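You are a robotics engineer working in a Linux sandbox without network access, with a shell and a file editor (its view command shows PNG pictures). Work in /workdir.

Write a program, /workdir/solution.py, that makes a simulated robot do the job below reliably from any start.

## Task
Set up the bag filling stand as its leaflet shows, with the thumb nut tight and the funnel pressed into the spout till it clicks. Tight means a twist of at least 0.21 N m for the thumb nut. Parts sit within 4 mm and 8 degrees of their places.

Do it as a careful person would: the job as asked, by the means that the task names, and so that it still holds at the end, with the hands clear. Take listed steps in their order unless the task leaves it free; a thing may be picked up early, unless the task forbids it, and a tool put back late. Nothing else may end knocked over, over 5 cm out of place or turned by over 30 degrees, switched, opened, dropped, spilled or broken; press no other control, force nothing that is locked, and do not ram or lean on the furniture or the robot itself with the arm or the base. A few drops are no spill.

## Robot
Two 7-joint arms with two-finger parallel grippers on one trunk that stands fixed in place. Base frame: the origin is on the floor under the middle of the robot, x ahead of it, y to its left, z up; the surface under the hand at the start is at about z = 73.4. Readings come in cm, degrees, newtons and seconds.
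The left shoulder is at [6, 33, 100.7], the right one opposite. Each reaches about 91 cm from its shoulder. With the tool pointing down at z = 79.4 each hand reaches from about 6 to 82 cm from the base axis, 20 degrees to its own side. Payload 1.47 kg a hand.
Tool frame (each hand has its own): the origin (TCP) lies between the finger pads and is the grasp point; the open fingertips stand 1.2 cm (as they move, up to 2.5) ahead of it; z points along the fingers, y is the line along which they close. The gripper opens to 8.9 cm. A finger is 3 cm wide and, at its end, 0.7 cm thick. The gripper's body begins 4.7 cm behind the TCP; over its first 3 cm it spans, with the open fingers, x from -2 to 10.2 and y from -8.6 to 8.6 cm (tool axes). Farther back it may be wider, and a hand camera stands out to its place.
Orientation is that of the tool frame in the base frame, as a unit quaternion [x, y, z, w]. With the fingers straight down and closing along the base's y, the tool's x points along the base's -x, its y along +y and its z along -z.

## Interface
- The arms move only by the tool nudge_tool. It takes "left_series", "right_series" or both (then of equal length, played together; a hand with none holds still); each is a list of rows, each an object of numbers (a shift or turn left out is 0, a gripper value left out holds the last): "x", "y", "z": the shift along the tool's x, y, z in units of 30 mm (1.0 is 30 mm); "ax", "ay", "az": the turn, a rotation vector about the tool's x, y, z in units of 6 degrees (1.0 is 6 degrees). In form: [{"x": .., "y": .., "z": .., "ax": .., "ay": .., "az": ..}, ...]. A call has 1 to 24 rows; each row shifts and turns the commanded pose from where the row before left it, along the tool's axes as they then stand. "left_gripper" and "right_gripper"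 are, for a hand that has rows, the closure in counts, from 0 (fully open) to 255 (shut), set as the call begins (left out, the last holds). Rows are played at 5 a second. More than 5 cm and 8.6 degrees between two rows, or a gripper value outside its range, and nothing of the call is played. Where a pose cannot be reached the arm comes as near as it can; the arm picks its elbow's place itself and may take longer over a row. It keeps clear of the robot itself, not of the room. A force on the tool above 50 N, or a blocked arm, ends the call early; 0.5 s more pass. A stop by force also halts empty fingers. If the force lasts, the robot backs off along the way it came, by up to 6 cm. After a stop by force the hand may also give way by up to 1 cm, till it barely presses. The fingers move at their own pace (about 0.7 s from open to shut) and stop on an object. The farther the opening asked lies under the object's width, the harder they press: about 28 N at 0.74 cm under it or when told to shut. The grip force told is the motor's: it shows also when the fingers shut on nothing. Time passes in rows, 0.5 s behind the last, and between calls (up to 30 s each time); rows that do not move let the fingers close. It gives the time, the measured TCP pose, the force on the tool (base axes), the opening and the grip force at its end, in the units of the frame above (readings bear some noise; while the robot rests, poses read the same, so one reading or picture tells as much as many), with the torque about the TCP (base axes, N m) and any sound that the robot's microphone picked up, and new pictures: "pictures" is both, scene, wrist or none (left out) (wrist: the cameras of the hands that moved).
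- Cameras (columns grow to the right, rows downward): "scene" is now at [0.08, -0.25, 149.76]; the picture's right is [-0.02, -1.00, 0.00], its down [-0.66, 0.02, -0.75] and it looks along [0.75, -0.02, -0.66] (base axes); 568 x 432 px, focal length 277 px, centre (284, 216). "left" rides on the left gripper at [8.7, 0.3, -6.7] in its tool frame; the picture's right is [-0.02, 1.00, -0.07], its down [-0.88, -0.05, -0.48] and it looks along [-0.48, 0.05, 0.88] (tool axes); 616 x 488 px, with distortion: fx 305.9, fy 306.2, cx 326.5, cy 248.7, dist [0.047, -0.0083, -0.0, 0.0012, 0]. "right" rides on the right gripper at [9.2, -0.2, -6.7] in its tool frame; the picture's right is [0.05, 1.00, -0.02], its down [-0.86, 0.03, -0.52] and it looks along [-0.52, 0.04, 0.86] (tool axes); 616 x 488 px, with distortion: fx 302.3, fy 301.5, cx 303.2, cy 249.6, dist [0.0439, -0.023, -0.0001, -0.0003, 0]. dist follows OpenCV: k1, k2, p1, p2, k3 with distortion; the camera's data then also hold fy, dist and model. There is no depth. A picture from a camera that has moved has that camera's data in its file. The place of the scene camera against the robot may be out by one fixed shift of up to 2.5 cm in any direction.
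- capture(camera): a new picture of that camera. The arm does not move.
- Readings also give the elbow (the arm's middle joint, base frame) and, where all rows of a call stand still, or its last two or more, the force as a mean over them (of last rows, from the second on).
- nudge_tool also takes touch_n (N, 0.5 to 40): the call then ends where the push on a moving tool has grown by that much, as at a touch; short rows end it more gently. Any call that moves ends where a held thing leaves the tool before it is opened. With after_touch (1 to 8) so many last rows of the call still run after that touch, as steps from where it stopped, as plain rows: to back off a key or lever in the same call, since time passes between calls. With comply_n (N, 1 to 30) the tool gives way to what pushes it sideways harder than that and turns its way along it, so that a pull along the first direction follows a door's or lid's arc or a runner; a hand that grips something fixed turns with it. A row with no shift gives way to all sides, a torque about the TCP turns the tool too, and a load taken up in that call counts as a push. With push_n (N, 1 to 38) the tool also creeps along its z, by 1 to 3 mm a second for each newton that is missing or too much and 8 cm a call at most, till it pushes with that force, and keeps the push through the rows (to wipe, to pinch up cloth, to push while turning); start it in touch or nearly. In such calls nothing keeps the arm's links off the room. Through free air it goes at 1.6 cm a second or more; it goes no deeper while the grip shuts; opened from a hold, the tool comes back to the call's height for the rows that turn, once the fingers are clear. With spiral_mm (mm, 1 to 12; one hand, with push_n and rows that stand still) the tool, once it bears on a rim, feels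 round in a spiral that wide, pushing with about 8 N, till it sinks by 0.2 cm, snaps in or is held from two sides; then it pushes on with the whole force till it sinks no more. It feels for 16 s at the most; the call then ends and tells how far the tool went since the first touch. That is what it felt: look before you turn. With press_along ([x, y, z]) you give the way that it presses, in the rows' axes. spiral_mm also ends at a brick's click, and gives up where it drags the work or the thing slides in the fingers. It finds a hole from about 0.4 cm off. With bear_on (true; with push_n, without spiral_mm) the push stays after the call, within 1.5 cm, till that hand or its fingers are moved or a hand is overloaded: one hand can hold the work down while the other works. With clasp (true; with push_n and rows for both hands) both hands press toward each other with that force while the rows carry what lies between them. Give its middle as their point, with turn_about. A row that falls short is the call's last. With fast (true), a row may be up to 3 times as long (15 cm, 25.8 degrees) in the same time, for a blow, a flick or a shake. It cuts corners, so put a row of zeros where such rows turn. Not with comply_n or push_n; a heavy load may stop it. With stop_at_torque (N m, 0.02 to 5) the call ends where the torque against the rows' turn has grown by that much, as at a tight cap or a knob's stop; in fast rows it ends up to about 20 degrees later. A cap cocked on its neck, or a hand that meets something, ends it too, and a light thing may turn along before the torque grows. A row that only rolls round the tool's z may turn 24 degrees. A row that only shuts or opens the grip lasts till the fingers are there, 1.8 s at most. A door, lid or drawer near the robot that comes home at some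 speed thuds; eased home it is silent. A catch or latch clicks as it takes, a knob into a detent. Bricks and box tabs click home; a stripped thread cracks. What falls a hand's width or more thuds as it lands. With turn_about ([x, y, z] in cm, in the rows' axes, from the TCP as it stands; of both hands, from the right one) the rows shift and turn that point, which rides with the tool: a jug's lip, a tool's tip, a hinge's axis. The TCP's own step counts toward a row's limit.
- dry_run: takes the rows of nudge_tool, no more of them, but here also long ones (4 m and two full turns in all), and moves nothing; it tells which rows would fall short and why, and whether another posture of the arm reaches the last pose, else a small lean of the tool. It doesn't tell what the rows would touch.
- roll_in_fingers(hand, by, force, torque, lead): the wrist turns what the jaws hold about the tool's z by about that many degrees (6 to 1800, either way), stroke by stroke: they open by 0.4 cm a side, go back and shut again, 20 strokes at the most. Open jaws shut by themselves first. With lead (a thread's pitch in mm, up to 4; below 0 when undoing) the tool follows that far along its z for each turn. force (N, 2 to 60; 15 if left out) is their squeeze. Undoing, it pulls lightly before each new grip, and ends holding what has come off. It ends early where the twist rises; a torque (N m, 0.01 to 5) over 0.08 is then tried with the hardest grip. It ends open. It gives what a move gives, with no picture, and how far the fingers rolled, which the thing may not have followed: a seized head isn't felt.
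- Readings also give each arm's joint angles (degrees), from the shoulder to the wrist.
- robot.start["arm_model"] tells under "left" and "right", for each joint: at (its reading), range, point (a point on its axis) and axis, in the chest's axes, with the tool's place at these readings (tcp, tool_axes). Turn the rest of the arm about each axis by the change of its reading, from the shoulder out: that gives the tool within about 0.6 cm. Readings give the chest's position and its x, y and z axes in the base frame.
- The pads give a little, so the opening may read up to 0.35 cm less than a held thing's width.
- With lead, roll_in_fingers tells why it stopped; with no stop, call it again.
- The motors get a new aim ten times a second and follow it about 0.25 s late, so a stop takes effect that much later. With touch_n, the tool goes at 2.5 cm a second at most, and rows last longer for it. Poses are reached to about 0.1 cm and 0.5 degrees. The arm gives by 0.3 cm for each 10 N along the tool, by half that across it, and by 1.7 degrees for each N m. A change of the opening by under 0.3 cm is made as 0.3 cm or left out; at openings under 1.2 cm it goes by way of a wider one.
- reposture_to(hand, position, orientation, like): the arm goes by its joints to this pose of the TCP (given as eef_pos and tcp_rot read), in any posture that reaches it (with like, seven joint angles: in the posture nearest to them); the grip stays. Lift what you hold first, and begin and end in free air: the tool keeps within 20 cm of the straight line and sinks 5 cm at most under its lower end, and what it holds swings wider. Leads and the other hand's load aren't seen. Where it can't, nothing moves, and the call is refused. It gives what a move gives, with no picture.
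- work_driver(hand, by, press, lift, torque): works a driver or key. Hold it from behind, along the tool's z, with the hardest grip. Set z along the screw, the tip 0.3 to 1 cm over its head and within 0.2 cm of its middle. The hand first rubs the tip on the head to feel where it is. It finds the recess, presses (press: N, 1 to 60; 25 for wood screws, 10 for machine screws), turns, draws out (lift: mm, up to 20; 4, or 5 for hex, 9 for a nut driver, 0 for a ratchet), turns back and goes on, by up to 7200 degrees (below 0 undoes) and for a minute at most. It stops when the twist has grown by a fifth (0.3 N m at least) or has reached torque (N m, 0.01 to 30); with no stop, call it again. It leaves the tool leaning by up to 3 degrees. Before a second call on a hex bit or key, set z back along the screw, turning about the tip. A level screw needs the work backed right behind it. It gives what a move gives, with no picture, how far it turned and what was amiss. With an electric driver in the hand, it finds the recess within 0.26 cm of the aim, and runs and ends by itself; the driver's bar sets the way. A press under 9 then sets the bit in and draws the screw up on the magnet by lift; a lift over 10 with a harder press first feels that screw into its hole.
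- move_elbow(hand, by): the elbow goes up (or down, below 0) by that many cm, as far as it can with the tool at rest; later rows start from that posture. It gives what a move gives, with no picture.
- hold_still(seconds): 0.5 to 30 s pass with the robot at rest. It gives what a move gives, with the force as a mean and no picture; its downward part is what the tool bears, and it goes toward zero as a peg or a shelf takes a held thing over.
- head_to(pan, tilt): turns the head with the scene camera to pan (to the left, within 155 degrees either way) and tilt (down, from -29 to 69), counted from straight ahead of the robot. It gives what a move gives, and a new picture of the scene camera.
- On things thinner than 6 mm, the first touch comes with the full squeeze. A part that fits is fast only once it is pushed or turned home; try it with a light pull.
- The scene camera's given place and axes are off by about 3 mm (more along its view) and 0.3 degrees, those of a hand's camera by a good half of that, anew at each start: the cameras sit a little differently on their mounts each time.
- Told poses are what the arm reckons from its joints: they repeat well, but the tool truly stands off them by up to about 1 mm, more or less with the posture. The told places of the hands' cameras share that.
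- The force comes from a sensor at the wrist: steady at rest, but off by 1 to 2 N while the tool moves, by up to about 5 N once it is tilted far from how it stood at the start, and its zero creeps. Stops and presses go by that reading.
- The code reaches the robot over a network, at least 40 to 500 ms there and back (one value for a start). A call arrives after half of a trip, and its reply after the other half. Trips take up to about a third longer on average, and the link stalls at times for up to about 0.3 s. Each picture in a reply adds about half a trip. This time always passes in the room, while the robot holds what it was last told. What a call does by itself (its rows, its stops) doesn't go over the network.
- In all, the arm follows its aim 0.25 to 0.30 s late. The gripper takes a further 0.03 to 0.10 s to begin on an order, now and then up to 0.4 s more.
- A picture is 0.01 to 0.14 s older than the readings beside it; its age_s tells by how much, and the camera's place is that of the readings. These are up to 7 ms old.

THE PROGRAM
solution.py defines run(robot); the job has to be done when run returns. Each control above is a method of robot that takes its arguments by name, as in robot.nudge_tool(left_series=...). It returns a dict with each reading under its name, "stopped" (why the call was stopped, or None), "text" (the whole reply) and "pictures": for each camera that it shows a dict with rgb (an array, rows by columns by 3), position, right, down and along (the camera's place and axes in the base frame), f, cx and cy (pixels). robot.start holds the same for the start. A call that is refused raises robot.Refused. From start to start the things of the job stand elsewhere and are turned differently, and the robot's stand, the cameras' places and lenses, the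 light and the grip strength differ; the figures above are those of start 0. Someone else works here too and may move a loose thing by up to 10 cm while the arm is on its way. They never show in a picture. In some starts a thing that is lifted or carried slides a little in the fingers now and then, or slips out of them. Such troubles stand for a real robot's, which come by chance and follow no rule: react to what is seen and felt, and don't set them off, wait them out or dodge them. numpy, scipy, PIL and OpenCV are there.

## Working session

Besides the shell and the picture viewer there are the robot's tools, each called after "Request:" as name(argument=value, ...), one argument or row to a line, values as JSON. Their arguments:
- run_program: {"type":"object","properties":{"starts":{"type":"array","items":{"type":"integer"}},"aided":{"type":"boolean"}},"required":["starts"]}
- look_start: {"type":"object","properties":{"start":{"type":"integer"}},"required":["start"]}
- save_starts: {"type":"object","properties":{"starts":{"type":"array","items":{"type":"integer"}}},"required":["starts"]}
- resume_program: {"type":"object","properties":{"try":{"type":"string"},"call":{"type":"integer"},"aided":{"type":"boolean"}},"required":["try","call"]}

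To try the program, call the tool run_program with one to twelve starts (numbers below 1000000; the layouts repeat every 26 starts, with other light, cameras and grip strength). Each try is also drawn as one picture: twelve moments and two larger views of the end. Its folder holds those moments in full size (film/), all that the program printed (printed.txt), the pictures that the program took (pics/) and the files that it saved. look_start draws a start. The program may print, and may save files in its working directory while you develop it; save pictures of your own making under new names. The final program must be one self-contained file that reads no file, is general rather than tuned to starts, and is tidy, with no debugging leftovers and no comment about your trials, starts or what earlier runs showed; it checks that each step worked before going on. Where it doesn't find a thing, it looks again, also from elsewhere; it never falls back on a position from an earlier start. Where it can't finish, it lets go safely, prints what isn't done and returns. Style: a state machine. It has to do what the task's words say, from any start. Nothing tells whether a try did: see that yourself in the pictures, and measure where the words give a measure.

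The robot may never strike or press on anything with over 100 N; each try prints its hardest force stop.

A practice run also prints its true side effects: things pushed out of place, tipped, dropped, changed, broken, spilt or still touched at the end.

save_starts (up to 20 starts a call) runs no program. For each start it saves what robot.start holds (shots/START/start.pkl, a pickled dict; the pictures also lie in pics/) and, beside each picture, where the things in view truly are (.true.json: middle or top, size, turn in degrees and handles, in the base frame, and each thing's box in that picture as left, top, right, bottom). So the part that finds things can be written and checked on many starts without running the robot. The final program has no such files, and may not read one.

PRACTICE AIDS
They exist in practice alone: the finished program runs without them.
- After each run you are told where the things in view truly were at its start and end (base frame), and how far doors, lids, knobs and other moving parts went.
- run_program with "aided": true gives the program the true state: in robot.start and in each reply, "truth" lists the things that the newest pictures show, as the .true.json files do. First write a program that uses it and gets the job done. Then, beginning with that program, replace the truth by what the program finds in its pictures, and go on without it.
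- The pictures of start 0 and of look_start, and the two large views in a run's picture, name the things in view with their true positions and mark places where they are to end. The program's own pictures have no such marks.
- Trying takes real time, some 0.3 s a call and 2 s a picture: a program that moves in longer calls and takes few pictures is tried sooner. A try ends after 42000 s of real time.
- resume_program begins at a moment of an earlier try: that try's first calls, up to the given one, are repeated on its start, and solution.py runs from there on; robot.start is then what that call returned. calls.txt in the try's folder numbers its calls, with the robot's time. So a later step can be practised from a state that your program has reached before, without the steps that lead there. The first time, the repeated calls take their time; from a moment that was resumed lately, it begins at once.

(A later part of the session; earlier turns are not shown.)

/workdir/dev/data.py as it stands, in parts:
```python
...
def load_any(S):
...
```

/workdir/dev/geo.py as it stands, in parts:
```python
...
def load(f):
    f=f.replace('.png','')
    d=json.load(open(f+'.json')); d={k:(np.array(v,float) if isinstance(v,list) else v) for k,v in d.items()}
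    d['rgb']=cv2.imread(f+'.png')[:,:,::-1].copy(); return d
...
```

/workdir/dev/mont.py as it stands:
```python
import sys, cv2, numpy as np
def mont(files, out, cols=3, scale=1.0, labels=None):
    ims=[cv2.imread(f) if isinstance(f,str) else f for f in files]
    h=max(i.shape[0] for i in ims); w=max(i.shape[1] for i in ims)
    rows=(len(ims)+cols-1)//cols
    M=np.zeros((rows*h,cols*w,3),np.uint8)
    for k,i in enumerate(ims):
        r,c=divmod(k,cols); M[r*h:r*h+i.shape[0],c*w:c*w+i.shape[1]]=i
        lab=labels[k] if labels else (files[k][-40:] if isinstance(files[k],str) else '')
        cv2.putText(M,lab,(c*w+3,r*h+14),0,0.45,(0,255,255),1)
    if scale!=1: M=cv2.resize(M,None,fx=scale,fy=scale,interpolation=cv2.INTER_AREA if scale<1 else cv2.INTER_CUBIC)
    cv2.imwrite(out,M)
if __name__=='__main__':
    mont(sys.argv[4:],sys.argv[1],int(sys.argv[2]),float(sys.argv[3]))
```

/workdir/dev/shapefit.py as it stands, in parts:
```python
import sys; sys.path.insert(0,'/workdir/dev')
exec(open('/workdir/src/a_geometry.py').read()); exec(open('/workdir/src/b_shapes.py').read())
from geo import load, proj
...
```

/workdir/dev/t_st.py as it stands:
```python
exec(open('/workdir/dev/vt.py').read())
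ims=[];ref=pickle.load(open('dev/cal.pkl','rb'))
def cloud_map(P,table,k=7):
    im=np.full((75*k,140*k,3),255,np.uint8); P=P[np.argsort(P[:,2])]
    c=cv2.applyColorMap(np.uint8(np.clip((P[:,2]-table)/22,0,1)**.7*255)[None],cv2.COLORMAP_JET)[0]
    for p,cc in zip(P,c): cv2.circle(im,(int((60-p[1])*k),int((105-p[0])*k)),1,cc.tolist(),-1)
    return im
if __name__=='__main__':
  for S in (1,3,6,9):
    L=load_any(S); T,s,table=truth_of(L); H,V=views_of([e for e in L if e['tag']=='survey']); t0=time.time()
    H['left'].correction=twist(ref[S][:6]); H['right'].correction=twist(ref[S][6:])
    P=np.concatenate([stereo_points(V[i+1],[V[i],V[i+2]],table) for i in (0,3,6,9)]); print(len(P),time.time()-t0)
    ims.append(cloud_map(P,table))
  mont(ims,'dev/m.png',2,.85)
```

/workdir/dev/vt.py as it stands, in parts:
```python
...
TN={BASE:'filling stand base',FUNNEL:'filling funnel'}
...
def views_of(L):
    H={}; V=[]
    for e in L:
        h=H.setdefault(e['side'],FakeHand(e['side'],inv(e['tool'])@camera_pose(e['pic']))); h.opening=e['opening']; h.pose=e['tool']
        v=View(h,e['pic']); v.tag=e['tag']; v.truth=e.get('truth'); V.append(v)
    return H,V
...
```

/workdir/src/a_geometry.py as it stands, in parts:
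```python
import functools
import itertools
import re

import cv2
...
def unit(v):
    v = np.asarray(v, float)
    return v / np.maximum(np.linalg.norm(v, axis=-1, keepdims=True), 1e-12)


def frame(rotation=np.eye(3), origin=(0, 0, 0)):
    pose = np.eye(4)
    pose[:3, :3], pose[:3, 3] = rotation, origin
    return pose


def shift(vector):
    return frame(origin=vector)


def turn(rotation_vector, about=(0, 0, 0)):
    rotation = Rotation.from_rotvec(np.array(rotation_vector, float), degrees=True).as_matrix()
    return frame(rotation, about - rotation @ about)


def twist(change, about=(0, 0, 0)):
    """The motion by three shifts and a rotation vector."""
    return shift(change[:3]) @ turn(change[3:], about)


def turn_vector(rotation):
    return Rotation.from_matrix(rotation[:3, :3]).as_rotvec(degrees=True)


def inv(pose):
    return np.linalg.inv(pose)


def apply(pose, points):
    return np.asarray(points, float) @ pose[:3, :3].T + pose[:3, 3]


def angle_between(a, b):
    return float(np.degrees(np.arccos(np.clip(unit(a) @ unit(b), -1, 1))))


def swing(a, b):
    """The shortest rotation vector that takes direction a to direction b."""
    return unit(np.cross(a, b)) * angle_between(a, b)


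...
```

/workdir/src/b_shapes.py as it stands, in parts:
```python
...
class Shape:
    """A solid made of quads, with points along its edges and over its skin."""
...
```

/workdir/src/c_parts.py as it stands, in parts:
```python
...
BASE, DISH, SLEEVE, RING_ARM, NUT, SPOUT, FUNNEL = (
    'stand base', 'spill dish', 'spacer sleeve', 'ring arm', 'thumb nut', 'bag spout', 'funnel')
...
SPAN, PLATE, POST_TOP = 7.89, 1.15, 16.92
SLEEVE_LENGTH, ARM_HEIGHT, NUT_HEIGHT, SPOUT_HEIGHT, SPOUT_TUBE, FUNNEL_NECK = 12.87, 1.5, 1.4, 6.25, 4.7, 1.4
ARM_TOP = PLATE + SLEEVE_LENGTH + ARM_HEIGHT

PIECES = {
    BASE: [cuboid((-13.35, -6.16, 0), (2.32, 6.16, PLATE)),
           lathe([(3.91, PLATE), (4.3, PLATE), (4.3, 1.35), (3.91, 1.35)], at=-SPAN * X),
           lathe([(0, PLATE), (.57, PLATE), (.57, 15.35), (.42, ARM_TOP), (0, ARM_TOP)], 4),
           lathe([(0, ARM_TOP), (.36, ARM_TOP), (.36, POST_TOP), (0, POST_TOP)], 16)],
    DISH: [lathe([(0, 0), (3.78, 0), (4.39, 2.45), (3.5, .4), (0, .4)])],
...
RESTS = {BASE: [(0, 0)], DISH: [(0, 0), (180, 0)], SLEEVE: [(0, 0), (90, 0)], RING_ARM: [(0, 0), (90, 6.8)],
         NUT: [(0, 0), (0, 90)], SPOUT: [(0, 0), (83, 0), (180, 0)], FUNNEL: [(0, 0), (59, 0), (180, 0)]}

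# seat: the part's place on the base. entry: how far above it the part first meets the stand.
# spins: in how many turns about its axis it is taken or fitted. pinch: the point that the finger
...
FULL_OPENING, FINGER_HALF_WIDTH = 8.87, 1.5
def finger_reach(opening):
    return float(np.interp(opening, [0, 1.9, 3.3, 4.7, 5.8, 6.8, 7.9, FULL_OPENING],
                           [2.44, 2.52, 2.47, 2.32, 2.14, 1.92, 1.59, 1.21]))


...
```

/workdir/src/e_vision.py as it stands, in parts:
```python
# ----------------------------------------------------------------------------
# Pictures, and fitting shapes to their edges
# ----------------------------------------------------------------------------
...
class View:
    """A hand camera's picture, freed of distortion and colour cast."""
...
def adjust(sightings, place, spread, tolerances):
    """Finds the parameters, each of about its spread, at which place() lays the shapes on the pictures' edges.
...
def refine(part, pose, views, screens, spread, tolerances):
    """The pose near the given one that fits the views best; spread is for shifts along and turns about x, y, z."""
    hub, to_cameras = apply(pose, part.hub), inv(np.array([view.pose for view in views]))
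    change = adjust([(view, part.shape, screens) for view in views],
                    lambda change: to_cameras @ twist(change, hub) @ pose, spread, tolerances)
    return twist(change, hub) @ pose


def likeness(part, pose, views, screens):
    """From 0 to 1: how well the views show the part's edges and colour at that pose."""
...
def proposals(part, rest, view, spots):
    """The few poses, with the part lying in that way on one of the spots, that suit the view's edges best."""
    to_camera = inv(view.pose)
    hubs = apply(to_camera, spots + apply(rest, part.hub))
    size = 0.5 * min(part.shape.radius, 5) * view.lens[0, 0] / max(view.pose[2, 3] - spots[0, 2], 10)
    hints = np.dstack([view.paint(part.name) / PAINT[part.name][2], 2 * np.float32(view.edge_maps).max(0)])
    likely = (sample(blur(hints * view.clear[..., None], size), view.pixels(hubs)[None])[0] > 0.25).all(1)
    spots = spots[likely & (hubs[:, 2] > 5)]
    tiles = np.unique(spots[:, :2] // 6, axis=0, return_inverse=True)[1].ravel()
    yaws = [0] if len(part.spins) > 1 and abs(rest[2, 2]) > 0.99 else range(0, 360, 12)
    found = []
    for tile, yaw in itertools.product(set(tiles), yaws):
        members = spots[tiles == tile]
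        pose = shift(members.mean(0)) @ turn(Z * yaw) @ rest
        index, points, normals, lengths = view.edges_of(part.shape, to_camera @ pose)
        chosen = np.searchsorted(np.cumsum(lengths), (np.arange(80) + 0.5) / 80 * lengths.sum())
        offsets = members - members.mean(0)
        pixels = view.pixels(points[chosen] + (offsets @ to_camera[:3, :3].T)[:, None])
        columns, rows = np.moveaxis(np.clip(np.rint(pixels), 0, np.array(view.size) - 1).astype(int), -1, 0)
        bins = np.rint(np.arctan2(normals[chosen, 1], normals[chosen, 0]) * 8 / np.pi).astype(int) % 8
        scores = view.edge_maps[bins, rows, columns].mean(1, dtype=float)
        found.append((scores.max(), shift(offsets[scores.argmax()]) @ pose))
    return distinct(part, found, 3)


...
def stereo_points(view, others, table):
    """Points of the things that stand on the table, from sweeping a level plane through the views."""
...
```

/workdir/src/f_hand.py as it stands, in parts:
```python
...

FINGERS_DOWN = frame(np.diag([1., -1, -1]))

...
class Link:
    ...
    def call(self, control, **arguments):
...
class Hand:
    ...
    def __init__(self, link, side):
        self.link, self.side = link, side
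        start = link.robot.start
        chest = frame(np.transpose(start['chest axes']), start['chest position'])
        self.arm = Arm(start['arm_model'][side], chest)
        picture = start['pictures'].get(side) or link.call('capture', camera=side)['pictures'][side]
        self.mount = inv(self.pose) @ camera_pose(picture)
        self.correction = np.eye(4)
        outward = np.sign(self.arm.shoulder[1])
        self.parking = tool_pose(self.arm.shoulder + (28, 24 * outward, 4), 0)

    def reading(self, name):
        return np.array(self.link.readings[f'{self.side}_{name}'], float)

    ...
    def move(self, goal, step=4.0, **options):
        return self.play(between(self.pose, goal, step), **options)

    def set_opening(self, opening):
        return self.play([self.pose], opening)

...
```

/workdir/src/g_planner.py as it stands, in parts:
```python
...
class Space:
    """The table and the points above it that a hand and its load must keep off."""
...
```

View /workdir/dev/m.png

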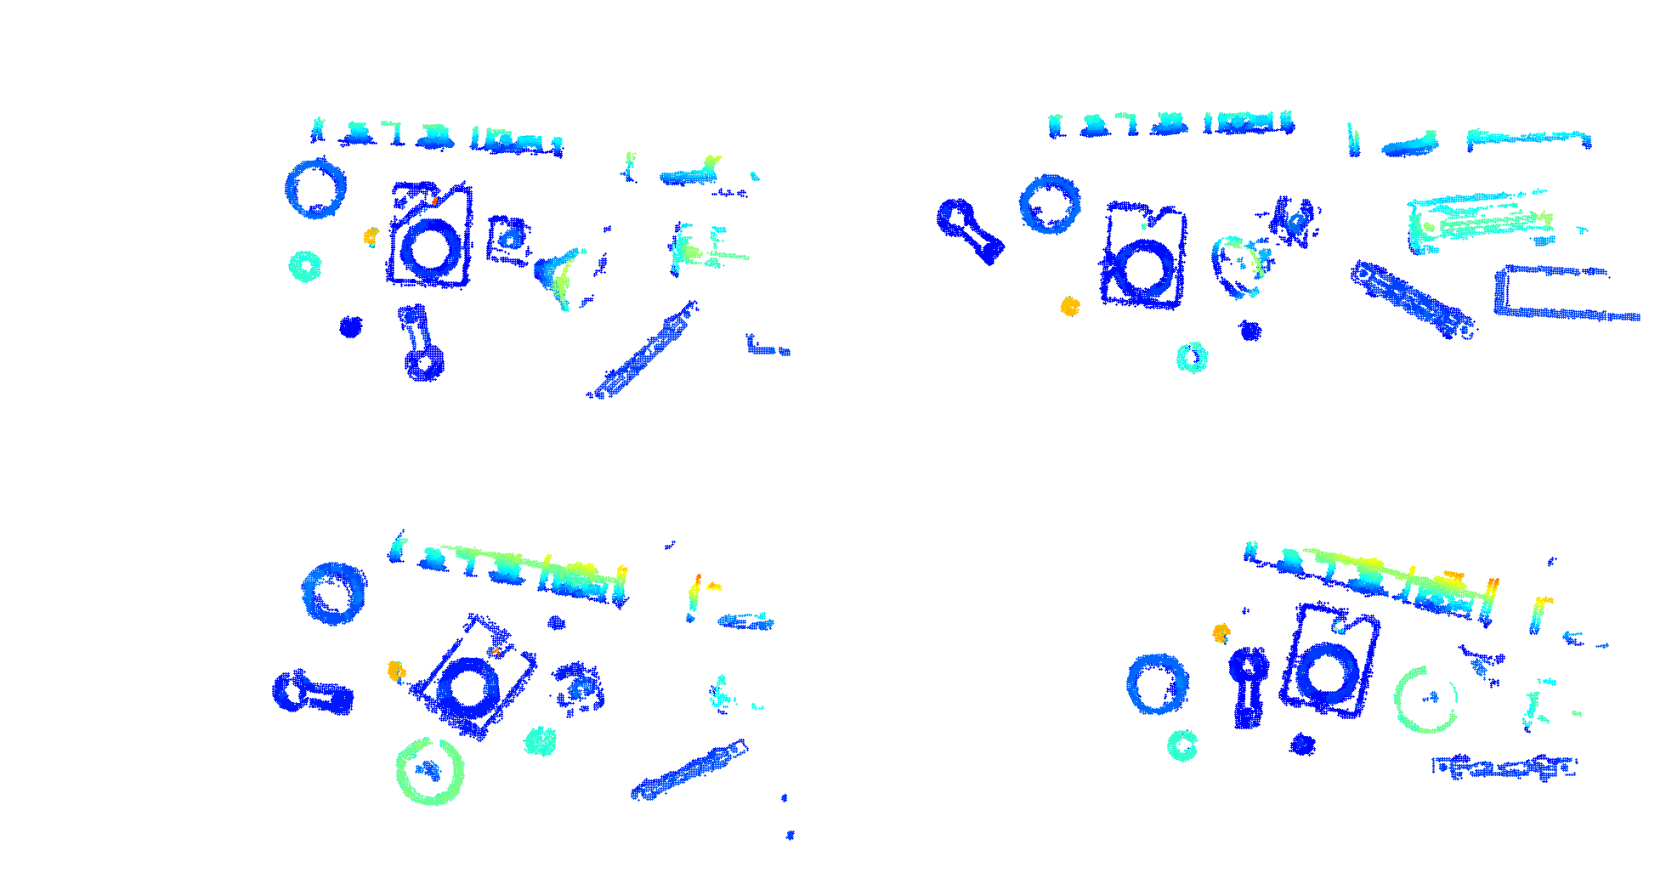

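```bash
cd /workdir && python3 - <<'E'
import json,glob
for S in range(13):
    T={}
    for f in glob.glob(f'shots/{S}/pics/*.true.json'): T.update({o['name']:o for o in json.load(open(f))['things']})
    import pickle; st=pickle.load(open(f'shots/{S}/start.pkl','rb'))
    print(S,{n:o['tilt'] for n,o in T.items() if o.get('tilt')},st['left_eef_pos'],st['right_eef_pos'])
print(st['arm_model']['left']['range'])
E
grep -E "^(insert|roll|touch|=====)" runs/008_start2/printed.txt | cut -c1-420; grep "truth" runs/008_start2/printed.txt | awk 'NR%5==0' | cut -c1-200; cat dev/exp3.py | tail -18; cut -c1-260 runs/010_start2/printed.txt | tail -32
```

```text
0 {} [42.74, 17.97, 104.67] [59.47, -29.85, 99.2]
1 {'filling funnel': 59} [45.89, 18.02, 102.61] [41.9, -19.65, 103.36]
2 {} [45.87, 27.31, 100.11] [43.89, -14.8, 100.16]
3 {'filling funnel': 59} [42.91, 33.65, 106.2] [51.24, -3.71, 102.98]
4 {} [47.35, 37.46, 104.65] [45.44, -8.72, 101.91]
5 {} [42.08, 44.0, 105.18] [46.28, 0.16, 100.6]
6 {} [44.58, 12.49, 105.39] [54.3, -29.27, 99.82]
7 {} [43.59, 15.56, 102.47] [37.91, -26.47, 106.36]
8 {} [37.73, 26.83, 106.33] [46.28, -1.56, 105.54]
9 {} [44.12, 14.08, 98.99] [53.31, -33.79, 101.32]
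10 {'funnel rest': 180} [37.28, 12.04, 108.11] [39.43, -24.24, 108.52]
11 {} [44.38, 13.29, 105.59] [42.71, -17.77, 107.13]
12 {} [44.26, 13.77, 104.07] [46.0, -19.56, 98.8]
[[-175.0, 175.0], [-116.0, 118.0], [-175.0, 175.0], [-3.0, 181.0], [-175.0, 175.0], [-95.0, 178.0], [-175.0, 175.0]]
===== spill dish 3.38270634448151 left 0 plan 1.3s
insert left [54.34 -5.79 76.76] F [-0.3 -0.1  0.8] T [ 0.02 -0.05  0.  ] w 0.6 27.1 {'stopped': "stopped in row 7 (left hand): the force on the tool changed by as much as was asked; the commanded pose now lies on the row's line, as far along as the tool got", 't': 37.0}
===== spacer sleeve 1.5640691682180399 left 10 plan 0.9s
insert left [63.64  1.89 86.11] F [ 0.9  0.8 -0.6] T [ 0.    0.03 -0.01] w 2.48 27.9 {'stopped': "stopped in row 10 (left hand): the force on the tool changed by as much as was asked; the commanded pose now lies on the row's line, as far along as the tool got", 't': 65.7}
===== ring arm 2.4031067396394543 left -10 plan 0.0s
insert left [63.74  1.81 90.37] F [ 2.6  0.9 -1.5] T [ 0.08 -0.1   0.02] w 3.04 27.9 {'stopped': "stopped in row 13 (left hand): the force on the tool changed by as much as was asked; the commanded pose now lies on the row's line, as far along as the tool got", 't': 91.7}
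===== thumb nut 4.846175822764222 left 0 plan 0.7s
insert left [63.7   1.72 91.81] F [0.1 0.4 0.3] T [0.   0.01 0.  ] w 2.88 27.9 {'stopped': "stopped in row 6 (left hand): the force on the tool changed by as much as was asked; the commanded pose now lies on the row's line, as far along as the tool got", 't': 115.9}
roll left [63.89  1.86 91.74] F [-0.1 -0.1  0.1] T [-0.01 -0.02  0.  ] w 4.39 0.1 {'stopped': None, 't': 157.5, 'fingers rolled': 720.0, 'strokes': 5}
roll left [63.77  1.86 91.55] F [-0.3 -0.1  0.2] T [ 0.   -0.05 -0.01] w 4.49 0.0 {'stopped': None, 't': 207.3, 'fingers rolled': 720.0, 'strokes': 5}
roll left [63.85  1.91 91.4 ] F [0.2 0.  0.1] T [-0.01  0.02  0.  ] w 4.44 0.1 {'stopped': None, 't': 257.7, 'fingers rolled': 720.0, 'strokes': 5}
===== bag spout 2.169962400718566 right 0 plan 2.5s
insert right [57.51 -3.21 90.63] F [ 1.7  0.7 -0.8] T [0.08 0.01 0.01] w 4.53 27.8 {'stopped': "stopped in row 22 (right hand): the force on the tool changed by as much as was asked; the commanded pose now lies on the row's line, as far along as the tool got", 't': 294.2}
===== funnel 1.3956650758787799e-08 right 0 plan 0.1s
insert right [59.72 -7.55 97.9 ] F [ 0.1 -0.3  0.6] T [0.05 0.01 0.  ] w 0.6 27.0 {'stopped': "stopped in row 6 (right hand): the force on the tool changed by as much as was asked; the commanded pose now lies on the row's line, as far along as the tool got", 't': 315.4}
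touch right [54.49  3.42 85.58] F [0.4 0.2 0.6] T [-0.02  0.01  0.02] w 2.0 0.0 {'stopped': "stopped in row 3 (right hand): the force on the tool changed by as much as was asked; the commanded pose now lies on the row's line, as far along as the tool got", 't': 323.2}
   truth spill dish [57.6, -3.1, 74.7] 84.0 0 [73.5, 76.0] base [59.5, -1.6, 80.7] -51.0 rel [-7.77  0.03  1.25] seat [-7.9  0.   1.2]
   truth spacer sleeve [63.7, 1.8, 79.9] -96.0 0 [73.5, 86.3] base [59.5, -1.6, 80.7] -51.0 rel [ 0.05 -0.    1.25] seat [0.  0.  1.2]
   truth ring arm [60.3, -1.0, 86.9] -51.0 7 [85.4, 88.5] base [59.5, -1.6, 80.7] -51.0 rel [ 0.17 -0.04 13.94] seat [ 0.   0.  14.1]
   truth thumb nut [63.8, 1.9, 89.2] 29.0 0 [88.5, 89.9] base [59.5, -1.6, 80.7] -51.0 rel [1.900e-01 1.000e-02 1.629e+01] seat [ 0.    0.   15.62]
   truth bag spout [53.3, 8.2, 78.5] 65.0 0 [75.3, 81.6] base [59.6, -1.6, 80.7] -51.0 rel [-4.08 11.58  3.15] seat [-7.9   0.   11.02]
   truth funnel [38.0, -6.1, 78.9] -175.0 1 [74.9, 82.8] base [59.6, -1.6, 80.7] -51.0 rel [-24.97  10.1    2.9 ] seat [-7.9   0.   15.82]
   truth funnel [54.7, 3.4, 77.9] -59.0 154 [72.0, 83.8] base [59.6, -1.6, 80.7] -51.0 rel [-6.01  6.97  1.9 ] seat [-7.9   0.   15.82]
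    n={3.0:'ring arm',2.9:'thumb nut',4.5:'bag spout',0.6:'filling funnel',2.5:'spacer sleeve'}[round(h.opening,1)]
    def tr():
        T={o['name']:o for o in robot.capture(camera=side)['truth']}
        print('    ',[(k,T[k]['centre'],T[k]['yaw'],T[k]['tilt']) for k in(n,'filling stand base')])
    home=h.pose; depth={'ring arm':4.3,'thumb nut':2,'bag spout':6,'filling funnel':2.5,'spacer sleeve':5}[n]
    if n=='thumb nut': home=shift((.08,-.06,0))@home
    def say(tag,rep): print(tag,h.pose[:3,3]-home[:3,3],'F',h.reading('ft_force')-f0,'T',h.reading('wrist_torque'),extra(rep))
    f0=h.reading('ft_force'); tr()
    for mode,off in (('own',(.3,0)),('own',(0,-.15)),('spiral',(0,.3)),('comply',(-.15,0)),('own',(0,0))):
        print(mode,off); h.move(shift((*off,0))@home); h.move(shift((*off,-.3))@home)
        say('touch',h.move(shift((*off,-depth))@home,.25,touch_n=3))
        if mode=='own':
            for k in range(5):
                f=h.reading('ft_force')-f0
                say(' step',h.play([shift((*(f[:2]*.03),-.15))@h.pose]))
        elif mode=='spiral': say(' spiral',h.play([h.pose]*3,push_n=6,spiral_mm=4))
        else: say(' comply',h.play([h.pose]*10,push_n=5,comply_n=1))
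        tr(); say(' up',h.move(shift((0,0,home[2,3]-h.pose[2,3]))@h.pose,.5,touch_n=9))
 step [ 0.34  0.01 -1.  ] F [0.1 0.6 9. ] T [0.03 0.06 0.  ] {'stopped': None, 't': 120.8}
 step [ 0.35  0.01 -1.  ] F [-2.6  1.2 10.7] T [0.08 0.15 0.01] {'stopped': None, 't': 121.7}
     [('thumb nut', [64.1, 1.8, 89.9], 57.0, 0), ('filling stand base', [59.5, -1.6, 80.7], -51.0, 0)]
 up [ 0.25  0.06 -0.81] F [0.1 0.1 0.1] T [0.01 0.04 0.  ] {'stopped': None, 't': 123.2}
own (0, -0.15)
touch [-0.05 -0.19 -1.  ] F [-0.2  0.2  0.7] T [0.   0.01 0.  ] {'stopped': 'stopped in row 6 (left hand): the force on the tool changed ', 't': 126.7}
 step [-0.04 -0.19 -1.  ] F [0.1 0.2 2.5] T [ 0.    0.04 -0.01] {'stopped': None, 't': 127.5}
 step [-0.03 -0.19 -1.  ] F [-0.9  0.2  5.5] T [0.08 0.05 0.  ] {'stopped': None, 't': 128.4}
 step [-0.04 -0.19 -1.  ] F [1.1 0.1 6.4] T [ 0.03 -0.01 -0.01] {'stopped': None, 't': 129.3}
 step [-0.04 -0.19 -1.  ] F [-2.4  0.9  9.8] T [0.06 0.06 0.01] {'stopped': None, 't': 130.2}
 step [-0.05 -0.19 -1.  ] F [ 0.1 -0.7 10.3] T [ 0.04 -0.03  0.  ] {'stopped': None, 't': 131.0}
     [('thumb nut', [63.8, 1.6, 89.9], 57.0, 1), ('filling stand base', [59.5, -1.6, 80.7], -51.0, 0)]
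 up [-0.13 -0.16 -0.77] F [0.  0.  0.2] T [ 0.01  0.03 -0.01] {'stopped': None, 't': 132.7}
spiral (0, 0.3)
touch [-0.03  0.23 -1.08] F [ 0.  -0.4  0.5] T [-0.04  0.03  0.  ] {'stopped': 'stopped in row 5 (left hand): the force on the tool changed ', 't': 136.5}
 spiral [ 0.05  0.09 -1.6 ] F [-1.5  1.3  0.7] T [-0.08 -0.06  0.01] {'stopped': 'stopped in row 3 (left hand): it sank and bears again, or is', 't': 141.8, 'the left tool went since the first touch': [0.03, -0.09, -0.48]}
     [('thumb nut', [63.8, 1.9, 89.3], 57.0, 0), ('filling stand base', [59.5, -1.6, 80.7], -51.0, 0)]
 up [ 0.01  0.07 -1.65] F [-0.2  0.5 -0.6] T [0.06 0.01 0.  ] {'stopped': 'stopped in row 3 (left hand): the force on the tool changed ', 't': 143.3}
comply (-0.15, 0)
touch [-0.05  0.09 -1.17] F [0.3 0.6 0.3] T [0.02 0.01 0.  ] {'stopped': 'stopped in row 7 (left hand): the force on the tool changed ', 't': 148.6}
 comply [ 0.    0.23 -1.66] F [ 3.3  0.6 -0.8] T [0.26 0.11 0.03] {'stopped': None, 't': 151.3}
     [('thumb nut', [63.8, 2.0, 89.3], 57.0, 0), ('filling stand base', [59.5, -1.5, 80.7], -50.0, 0)]
 up [-0.1   0.06  0.07] F [-0.3  0.2 -0.1] T [-0.01 -0.01 -0.02] {'stopped': None, 't': 153.0}
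own (0, 0)
touch [-0.01  0.   -1.06] F [0.1 0.2 0.5] T [0.02 0.04 0.  ] {'stopped': 'stopped in row 6 (left hand): the force on the tool changed ', 't': 156.5}
 step [-0.01  0.   -1.06] F [-0.2  0.   2.6] T [ 0.05  0.02 -0.01] {'stopped': None, 't': 157.4}
 step [-0.01  0.   -1.06] F [-1.   0.2  5.4] T [0.08 0.06 0.  ] {'stopped': None, 't': 158.3}
 step [ 0.    0.   -1.06] F [-1.9  0.6  6.8] T [0.06 0.03 0.  ] {'stopped': None, 't': 159.2}
 step [-0.01  0.   -1.06] F [ 0.3 -1.   8.3] T [0.05 0.   0.  ] {'stopped': None, 't': 160.1}
 step [-0.01  0.   -1.06] F [-0.8  0.7 10. ] T [0.05 0.08 0.  ] {'stopped': None, 't': 160.9}
     [('thumb nut', [63.8, 1.8, 89.9], 56.0, 1), ('filling stand base', [59.5, -1.5, 80.7], -50.0, 0)]
 up [-0.08  0.01 -0.8 ] F [-0.2  0.1  0.2] T [ 0.01 -0.01  0.  ] {'stopped': None, 't': 162.4}
```

```bash
cd /workdir && python3 - <<'E'
s=open('src/c_parts.py').read()
old=s[s.index("# seat: the part"):s.index("# ----------------------------------------------------------------------------\n# The gripper's shape")]
new='''# The part that each one goes onto, its place there, and how far above that place the two first meet.
SEATS = {
    BASE: (None, (0, 0, 0), 0),
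    DISH: (BASE, (-SPAN, 0, PLATE + .05), 0.4),
    SLEEVE: (BASE, (0, 0, PLATE + .05), POST_TOP - PLATE),
    RING_ARM: (BASE, (0, 0, ARM_TOP - ARM_HEIGHT + .05), POST_TOP - ARM_TOP + ARM_HEIGHT),
    NUT: (BASE, (0, 0, POST_TOP - NUT_LEAD_IN), NUT_LEAD_IN),
    SPOUT: (RING_ARM, (-SPAN, 0, ARM_HEIGHT - SPOUT_TUBE), SPOUT_TUBE),
    FUNNEL: (SPOUT, (0, 0, SPOUT_HEIGHT - FUNNEL_NECK), FUNNEL_NECK),
}

# point: what the finger ends reach, closing along x. width: what lies between the pads. pitch: how far the hand
# may lean about that line. turn: how the pinch is turned from upright. fits: whether the part can be fitted so.
Pinch = collections.namedtuple('Pinch', 'point width pitch turn fits', defaults=(0 * Z, True))
PINCHES = {
    BASE: [],
    DISH: [Pinch((3.83, 0, .85), .55, 30, 15 * Y)],
    SLEEVE: [Pinch((0, 0, 9.8), 2.52, 60)],
    RING_ARM: [Pinch((0, 0, .25), 3.06, 30, 90 * Z)],
    NUT: [Pinch((0, 0, .3), 2.9, 30)],
    SPOUT: [Pinch((0, 0, 4.95), 4.56, 60), Pinch((0, 0, 3), 3.5, 60, 180 * X, False)],
    FUNNEL: [Pinch((4.92, 0, 6.05), .55, 60), Pinch((0, 0, 2.2), 3.96, 50, 180 * X, False)],
}

Hold = collections.namedtuple('Hold', 'cost pose width fits')


class Part:
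    """A part at its true size: its shape, the ways to hold it, and where it is believed to be."""

    def __init__(self, name, scale):
        self.name, self.pose, self.found = name, None, False
        self.shape = Shape(*(scale * piece for piece in PIECES[name]))
        self.hub = scale * np.array((-SPAN, 0, PLATE)) if name == BASE else self.shape.middle
        self.rests = [self.grounded(turn(Y * pitch) @ turn(X * roll) @ shift(-self.hub), 0)
                      for roll, pitch in RESTS[name]]
        self.host, seat, entry = SEATS[name]
        self.seat, self.entry = shift(scale * np.array(seat)), scale * entry
        self.round = name not in (BASE, RING_ARM)
        count = 1 if not self.round else 10 if name == NUT else 24
        flips = (0, 180) if name in (SLEEVE, RING_ARM, NUT) else (0,)
        self.symmetries = np.array([turn(X * flip, self.hub) @ turn(Z * 360 * i / count)
                                    for flip in flips for i in range(count)])
        self.holds = sorted((hold for pinch in PINCHES[name] for hold in self._holds(pinch, scale)),
                            key=lambda hold: hold.cost)

    def _holds(self, pinch, scale):
        """The tool's poses in the part's frame that keep a good piece of the pads on the pinched place."""
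        place, width = shift(scale * np.array(pinch.point)) @ turn(pinch.turn) @ frame(np.c_[Y, X, -Z]), scale * pinch.width
        rolls = (0,) if self.round and pinch.point[0] == 0 else (0, 180)
        for pitch, roll in itertools.product(range(-pinch.pitch, pinch.pitch + 1, 10), rolls):
            side = -1 if pitch > 0 else 1
            for aside in (0, 1.2) if abs(pitch) > 35 else (0,):
                corner = side * (FINGER_HALF_WIDTH * max(1 - abs(pitch) / 45, 0) + aside)
                pose = (place @ turn(Z * roll) @ shift(corner * X) @ turn(Y * pitch)
                        @ shift((-side * FINGER_HALF_WIDTH, 0, -finger_reach(width))))
                yield Hold(abs(pitch) / (10 if self.name == NUT else 30) + aside, pose, width, pinch.fits)

    def grounded(self, pose, level):
        return shift(Z * (level - apply(pose, self.shape.corners)[:, 2].min())) @ pose

    def nearest_rest(self, pose):
        """The index of the rest that the pose is nearest to, and the pose tipped into that rest."""
        ups = np.array([(rest @ self.symmetries)[:, 2, :3] for rest in self.rests])
        index, symmetry = np.unravel_index((ups @ pose[2, :3]).argmax(), ups.shape[:2])
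        up = ups[index, symmetry]
        if self.round:
            up = unit(pose[2, :3] * [1, 1, 0]) * np.hypot(*up[:2]) + up * Z
        return index, turn(swing(pose[:3, :3] @ up, Z), apply(pose, self.hub)) @ pose

    def skin(self):
        return apply(self.pose, self.shape.skin)

    def place(self):
        return apply(self.pose, self.hub)


'''
open('src/c_parts.py','w').write(s.replace(old,new).replace("ARM_TOP = PLATE","NUT_LEAD_IN, THREAD_PITCH = 0.5, 0.125\nARM_TOP = PLATE"))
s=open('src/e_vision.py').read()
open('src/e_vision.py','w').write(s.replace("len(part.spins) > 1","part.round"))
s=open('src/a_geometry.py').read()
open('src/a_geometry.py','w').write(s.replace("import functools","import collections\nimport functools").replace("import re\n",""))
s=open('src/f_hand.py').read()
s=s.replace('''    def set_opening(self''','''    def settle(self, goal, tolerance=0.05):
        """Goes to a nearby goal and takes up what the joints' friction left over."""
        for _ in range(3):
            error = inv(self.pose) @ goal
            if max(np.linalg.norm(error[:3, 3]), np.linalg.norm(turn_vector(error)) / 8) > tolerance:
                self.move(goal, 1.0)

    def look(self):
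        return View(self, self.link.call('capture', camera=self.side)['pictures'][self.side])

    def tare(self):
        self.zero = np.r_[self.reading('ft_force'), self.reading('wrist_torque')]

    @property
    def force(self):
        return self.reading('ft_force') - self.zero[:3]

    def torque_about(self, point):
        return self.reading('wrist_torque') - self.zero[3:] + np.cross(self.pose[:3, 3] - point, self.force) / 100

    def relax(self):
        """Gives way until the tool presses on nothing."""
        for _ in range(6):
            if np.linalg.norm(self.force) > 2:
                self.move(shift(GIVE * self.force) @ self.pose)

    def holds_something(self):
        return self.opening > 0.25 and self.reading('grip_force') > 8

    def set_opening(self''').replace("        self.correction = np.eye(4)\n","        self.correction, self.zero = np.eye(4), np.zeros(6)\n").replace("FINGERS_DOWN = frame","GIVE = np.array([0.025, 0.025, 0.04])\nFINGERS_DOWN = frame")
open('src/f_hand.py','w').write(s)
E
cat > src/h_world.py <<'E'
# ----------------------------------------------------------------------------
# What is where
# ----------------------------------------------------------------------------

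TABLE_ABOUT = 73.4
RECOGNISED = 0.36
NO_POINTS = np.zeros((0, 3))


def thinned(points, spacing):
    return points[np.unique(np.floor(points / spacing), axis=0, return_index=True)[1]]


def leaning_panels(points, table):
    """Points all over the leaflets that lean behind the work, of which stereo sees only some print."""
    random, panels = np.random.default_rng(0), [NO_POINTS]
    points = points[points[:, 2] > table + 1.5]
    while len(points) > 50:
        a, b, c = points[random.integers(len(points), size=(3, 4000))]
        normals = unit(np.cross(b - a, c - a))
        leaning = (abs(normals[:, 2]) > 0.15) & (abs(normals[:, 2]) < 0.55)
        near = abs(normals[leaning] @ points.T - (normals * a).sum(1)[leaning, None]) < 0.5
        if near.sum(1).max(initial=0) < 100:
            break
        on = points[near[near.sum(1).argmax()]]
        middle, normal = on.mean(0), np.linalg.svd(on - on.mean(0), full_matrices=False)[2][2]
        level = unit(np.cross(normal, Z))
        rising = np.cross(level, normal) / np.cross(level, normal)[2]
        span = np.sort((on - middle) @ level)
        span = max(np.split(span, np.flatnonzero(np.diff(span) > 9) + 1), key=len)
        aside, behind = (points - middle) @ level, (middle - points) @ normal * np.sign(normal[2])
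        if np.ptp(span) > 12 and ((abs(behind - 4) < 2.5) & (aside > span[0]) & (aside < span[-1])).sum() < len(span) / 8:
            panels.append([middle + u * level + (table + height - middle[2]) * rising
                           for u in np.arange(span[0] - 1, span[-1] + 1.5) for height in range(26)])
        points = points[(abs(behind) > 1.5) | (aside < span[0] - 1) | (aside > span[-1] + 1)]
    return np.concatenate(panels)


class World:
    """The table, the stand as far as it is built, the loose parts and the other things."""

    def __init__(self):
        self.table, self.scale = TABLE_ABOUT, 1.0
        self.parts = {name: Part(name, self.scale) for name in PIECES}
        self.fitted, self.clutter = [BASE], NO_POINTS

    def missing(self):
        return [part for part in self.parts.values() if not part.found]

    def others(self, *parts):
        return [other for other in self.parts.values() if other.found and other not in parts]

    def screens(self, part):
        return np.concatenate([np.zeros((0, 4, 3))] + [apply(p.pose, p.shape.quads) for p in self.others(part)])

    def space(self, *without):
        return Space(self.table, np.concatenate([self.clutter] + [part.skin() for part in self.others(*without)]))

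    def seat(self, part):
        return self.parts[part.host].pose @ part.seat

    def put(self, part, pose):
        """Notes where a part is; what is fitted to the base goes with it."""
        if part.name == BASE and part.pose is not None:
            for name in self.fitted[1:]:
                self.parts[name].pose = pose @ inv(part.pose) @ self.parts[name].pose
        part.pose, part.found = pose, True

    def rest(self, part, pose, views, screens):
        """The likeness and pose of the part near that pose: flat on the table, unless it clearly lies otherwise."""
        free = refine(part, pose, views, screens, (.7, .7, .7, 6, 6, 6), (6, 4, 2.5, 1.5, 1))
        flat = part.grounded(part.nearest_rest(pose)[1], self.table)
        flat = refine(part, flat, views, screens, (.7, .7, 0, 0, 0, 6), (6, 4, 2.5, 1.5, 1))
        on_table = likeness(part, flat, views, screens), flat
        if part.name == BASE or apply(free, part.shape.corners)[:, 2].min() < self.table - 0.4:
            return on_table
        return max(on_table, (likeness(part, free, views, screens) - 0.08, free), key=lambda entry: entry[0])

    def candidates(self, part, views, key_views, middle, radius):
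        """Poses at which the part may lie within that radius of the middle, at about the table's height."""
        steps = np.arange(-radius, radius, 0.6)
        spots = np.array([(middle[0] + x, middle[1] + y, self.table)
                          for x in steps for y in steps if x * x + y * y < radius ** 2])
        for rest in part.rests:
            for _, pose in distinct(part, sum((proposals(part, rest, view, spots) for view in key_views), []), 4):
                yield refine(part, pose, views, self.screens(part), (1, 1, .7, 0, 0, 8), (5, 3, 2, 1.2))

    def locate(self, part, views, key_views, middle, radius):
        """Looks for the part in the views and tells whether it is there."""
        screens, clutter = self.screens(part), cKDTree(self.clutter)
        scored = [(likeness(part, pose, views, screens), pose)
                  for pose in self.candidates(part, views, key_views, middle, radius)
                  if (clutter.query(apply(pose, part.shape.skin))[0] < 0.8).mean() < 0.3]
        scored = distinct(part, scored, 2)
        if self.parts[BASE].pose is not None:
            scored = distinct(part, [self.rest(part, pose, views, screens) for _, pose in scored], 1)
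        if scored and scored[0][0] > RECOGNISED:
            self.put(part, scored[0][1])
        return part.found

    def track(self, part, views):
        """Brings a loose part's pose up to date from close views, or marks it as missing."""
        score, pose = self.rest(part, part.pose, views, self.screens(part))
        part.found = False
        if score > RECOGNISED + 0.1 or not self.locate(part, views, views[-1:], part.place(), 13) and score > RECOGNISED:
            self.put(part, pose)
        return part.found

    def track_stand(self, views):
        """Brings the stand's pose up to date from close views, or marks it as missing."""
        base, parts = self.parts[BASE], [self.parts[name] for name in self.fitted]
        sightings = [(view, part.shape, self.screens(part)) for part in parts for view in views]
        change = adjust(sightings, lambda change: [inv(view.pose) @ twist(change, base.place()) @ part.pose
                                                   for part in parts for view in views],
                        (.4, .4, 0, 0, 0, 2), (6, 4, 2.5, 1.5, 1))
        self.put(base, twist(change, base.place()) @ base.pose)
        base.found = max(likeness(part, part.pose, views, self.screens(part)) for part in parts) > RECOGNISED
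        return base.found

    def calibrate(self, hands, views):
        """Adjusts the cameras' mounts, the table's height, the parts' size and their places all together."""
        parts = self.others()

        def unpack(change):
            sized = np.diag([1 + change[0]] * 3 + [1])
            mounts = {hand: twist(change[2 + 6 * i:8 + 6 * i]) for i, hand in enumerate(hands)}
            poses = [twist((x, y, change[1], 0, 0, yaw), part.place()) @ part.grounded(part.pose, self.table)
                     for part, (x, y, yaw) in zip(parts, change[14:].reshape(-1, 3))]
            return sized, mounts, poses

        def place(change):
            sized, mounts, poses = unpack(change)
            to_cameras = inv(np.array([view.told @ mounts[view.hand] for view in views]))
            return np.concatenate([to_cameras @ pose @ sized for pose in poses])

        change = adjust([(view, part.shape, self.screens(part)) for part in parts for view in views], place,
                        [.03, 1] + [.2, .2, .3, .3, .3, .3] * 2 + [.4, .4, 2] * len(parts), (5, 3, 2, 1.5, 1, .8))
        _, mounts, poses = unpack(change)
        self.scale, self.table = self.scale * (1 + change[0]), self.table + change[1]
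        self.parts = {name: Part(name, self.scale) for name in PIECES}
        for hand in hands:
            hand.correction = mounts[hand]
        for part, pose in zip(parts, poses):
            self.put(self.parts[part.name], pose)

    def map_clutter(self, points):
        """Keeps the stereo points that belong to no part, as columns that reach down to the table."""
        points = thinned(points[points[:, 2] > self.table + 1], 0.6)
        for part in self.others():
            skin = part.skin()
            points = points[(cKDTree(skin[:, :2]).query(points[:, :2])[0] > 1.3) | (points[:, 2] > skin[:, 2].max() + 2)]
        columns = np.concatenate([points - drop * Z for drop in range(30)])
        self.clutter = np.r_[thinned(columns[columns[:, 2] > self.table], 0.7), leaning_panels(points, self.table)]


E
cat > dev/t_world.py <<'E'
exec(open('/workdir/dev/t_st.py').read().split("if __name__")[0])
for S in map(int,sys.argv[2:]):
    L=load_any(S); T={}
    for e in L[::-1]: T.update(e['truth'])
    H,V=views_of([e for e in L if e['tag'] in('survey','start')]); W=World(); t0=time.time(); K=V[3::3]
    W.locate(W.parts[BASE],V,K[1::2],(62,0),40); W.table=W.parts[BASE].pose[2,3]; W.calibrate(list(H.values()),V)
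    for p in W.missing(): W.locate(p,V,K,W.parts[BASE].place(),42)
    W.calibrate(list(H.values()),V)
    print(S,'%.0fs'%(time.time()-t0),'scale %.3f table %.2f'%(W.scale,W.table),[p.name for p in W.missing()])
    for p in W.others():
        o=T.get(TN.get(p.name,p.name)); print('   ',p.name[-5:],apply(p.pose,p.shape.middle)-o['centre'] if o else '?','%.0f %.2f'%(angle_between(p.pose[:3,2],Z),likeness(p,p.pose,V,W.screens(p))),end='')
    W.map_clutter(np.concatenate([stereo_points(V[i+1],[V[i],V[i+2]],W.table) for i in (2,5,8,11)])); print(len(W.clutter),flush=True)
    ims.append(cloud_map(W.clutter,W.table))
mont(ims,sys.argv[1],3,.6)
E
export OMP_NUM_THREADS=1 OPENBLAS_NUM_THREADS=1; python3 dev/t_world.py dev/m.png 0 1 3 5 6 > /tmp/a.txt 2>&1 & python3 dev/t_world.py dev/m2.png 7 8 9 10 11; wait; cat /tmp/a.txt; python3 dev/mont.py dev/m.png 1 1 dev/m.png dev/m2.png
```

```text
7 51s scale 0.989 table 72.60 []
     base [-0.01  0.02 -0.03] 0 0.65     dish [-0.06 -0.04  0.01] 0 0.79    leeve [-0.07  0.05 -0.04] 0 0.75    g arm [ 0.01  0.03 -0.06] 0 0.66    b nut [-0.03  0.06 -0.01] 0 0.76    spout [-0.1   0.01 -0.01] 0 0.68    unnel [-0.09 -0.06 -0.  ] 0 0.665958
8 54s scale 1.028 table 72.87 []
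     base [-0.13  0.11 -0.04] 0 0.68     dish [-0.16  0.03  0.03] 0 0.78    leeve [-0.1   0.05 -0.02] 0 0.77    g arm [-0.09  0.16  0.04] 0 0.71    b nut [-0.12  0.12 -0.01] 0 0.77    spout [-0.1   0.08 -0.02] 0 0.74    unnel [-0.06  0.09  0.02] 0 0.678350
9 52s scale 1.024 table 73.64 []
     base [0.07 0.06 0.01] 0 0.68     dish [0.   0.05 0.1 ] 0 0.82    leeve [ 0.03 -0.01  0.03] 0 0.76    g arm [-0.02  0.08  0.01] 0 0.69    b nut [0.09 0.02 0.06] 0 0.75    spout [0.05 0.   0.04] 0 0.72    unnel [ 0.02 -0.    0.08] 0 0.666089
10 52s scale 1.002 table 73.00 ['thumb nut', 'bag spout']
     base ? 0 0.69     dish [ 0.01  0.06 -0.17] 0 0.76    leeve [-0.    0.07 -0.15] 0 0.74    g arm [ 0.03  0.09 -0.15] 0 0.69    unnel [ 0.02  0.1  -0.15] 0 0.658557
11 53s scale 1.008 table 74.00 []
     base [0.09 0.11 0.02] 0 0.67     dish [0.11 0.06 0.03] 0 0.78    leeve [0.05 0.08 0.08] 0 0.76    g arm [0.11 0.16 0.06] 0 0.67    b nut [0.12 0.06 0.11] 0 0.79    spout [0.09 0.09 0.05] 0 0.73    unnel [0.07 0.01 0.07] 0 0.698367
0 52s scale 1.002 table 73.54 []
     base [0.01 0.1  0.11] 0 0.68     dish [-0.02  0.13  0.06] 0 0.83    leeve [-0.    0.13  0.08] 0 0.76    g arm [0.01 0.1  0.09] 0 0.68    b nut [0.03 0.1  0.14] 0 0.78    spout [-0.02  0.08  0.07] 0 0.65    unnel [0.01 0.01 0.18] 0 0.667730
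1 51s scale 1.013 table 73.24 []
     base [ 0.04 -0.05 -0.08] 0 0.66     dish [-0.   -0.08 -0.12] 0 0.76    leeve [-0.02 -0.01 -0.14] 0 0.73    g arm [-0.    0.05 -0.1 ] 0 0.64    b nut [ 0.07 -0.06 -0.15] 0 0.75    spout [ 0.03  0.04 -0.09] 0 0.70    unnel [ 0.01 -0.04 -0.01] 59 0.625147
3 49s scale 1.005 table 73.30 []
     base [ 0.05  0.08 -0.  ] 0 0.65     dish [0.   0.03 0.03] 0 0.79    leeve [-0.03 -0.    0.06] 0 0.75    g arm [-0.09  0.01  0.05] 0 0.68    b nut [0.03 0.02 0.  ] 0 0.73    spout [0.02 0.04 0.04] 0 0.68    unnel [-0.    0.14  0.12] 59 0.698615
5 54s scale 0.983 table 73.43 []
     base [ 0.06 -0.05 -0.05] 0 0.67     dish [ 0.05  0.   -0.06] 0 0.76    leeve [ 0.04  0.01 -0.04] 0 0.73    g arm [-0.01 -0.07 -0.03] 0 0.63    b nut [ 0.03 -0.02  0.02] 0 0.69    spout [-0.   -0.04  0.  ] 0 0.62    unnel [-0.01 -0.06  0.01] 0 0.617670
6 54s scale 1.008 table 72.40 []
     base [0.06 0.   0.12] 0 0.66     dish [ 0.04 -0.02  0.13] 0 0.72    leeve [-0.04  0.    0.18] 0 0.70    g arm [ 0.05 -0.    0.15] 0 0.63    b nut [ 0.05 -0.03  0.2 ] 0 0.67    spout [-0.06  0.06  0.15] 0 0.68    unnel [-0.01  0.04  0.17] 0 0.635827
```

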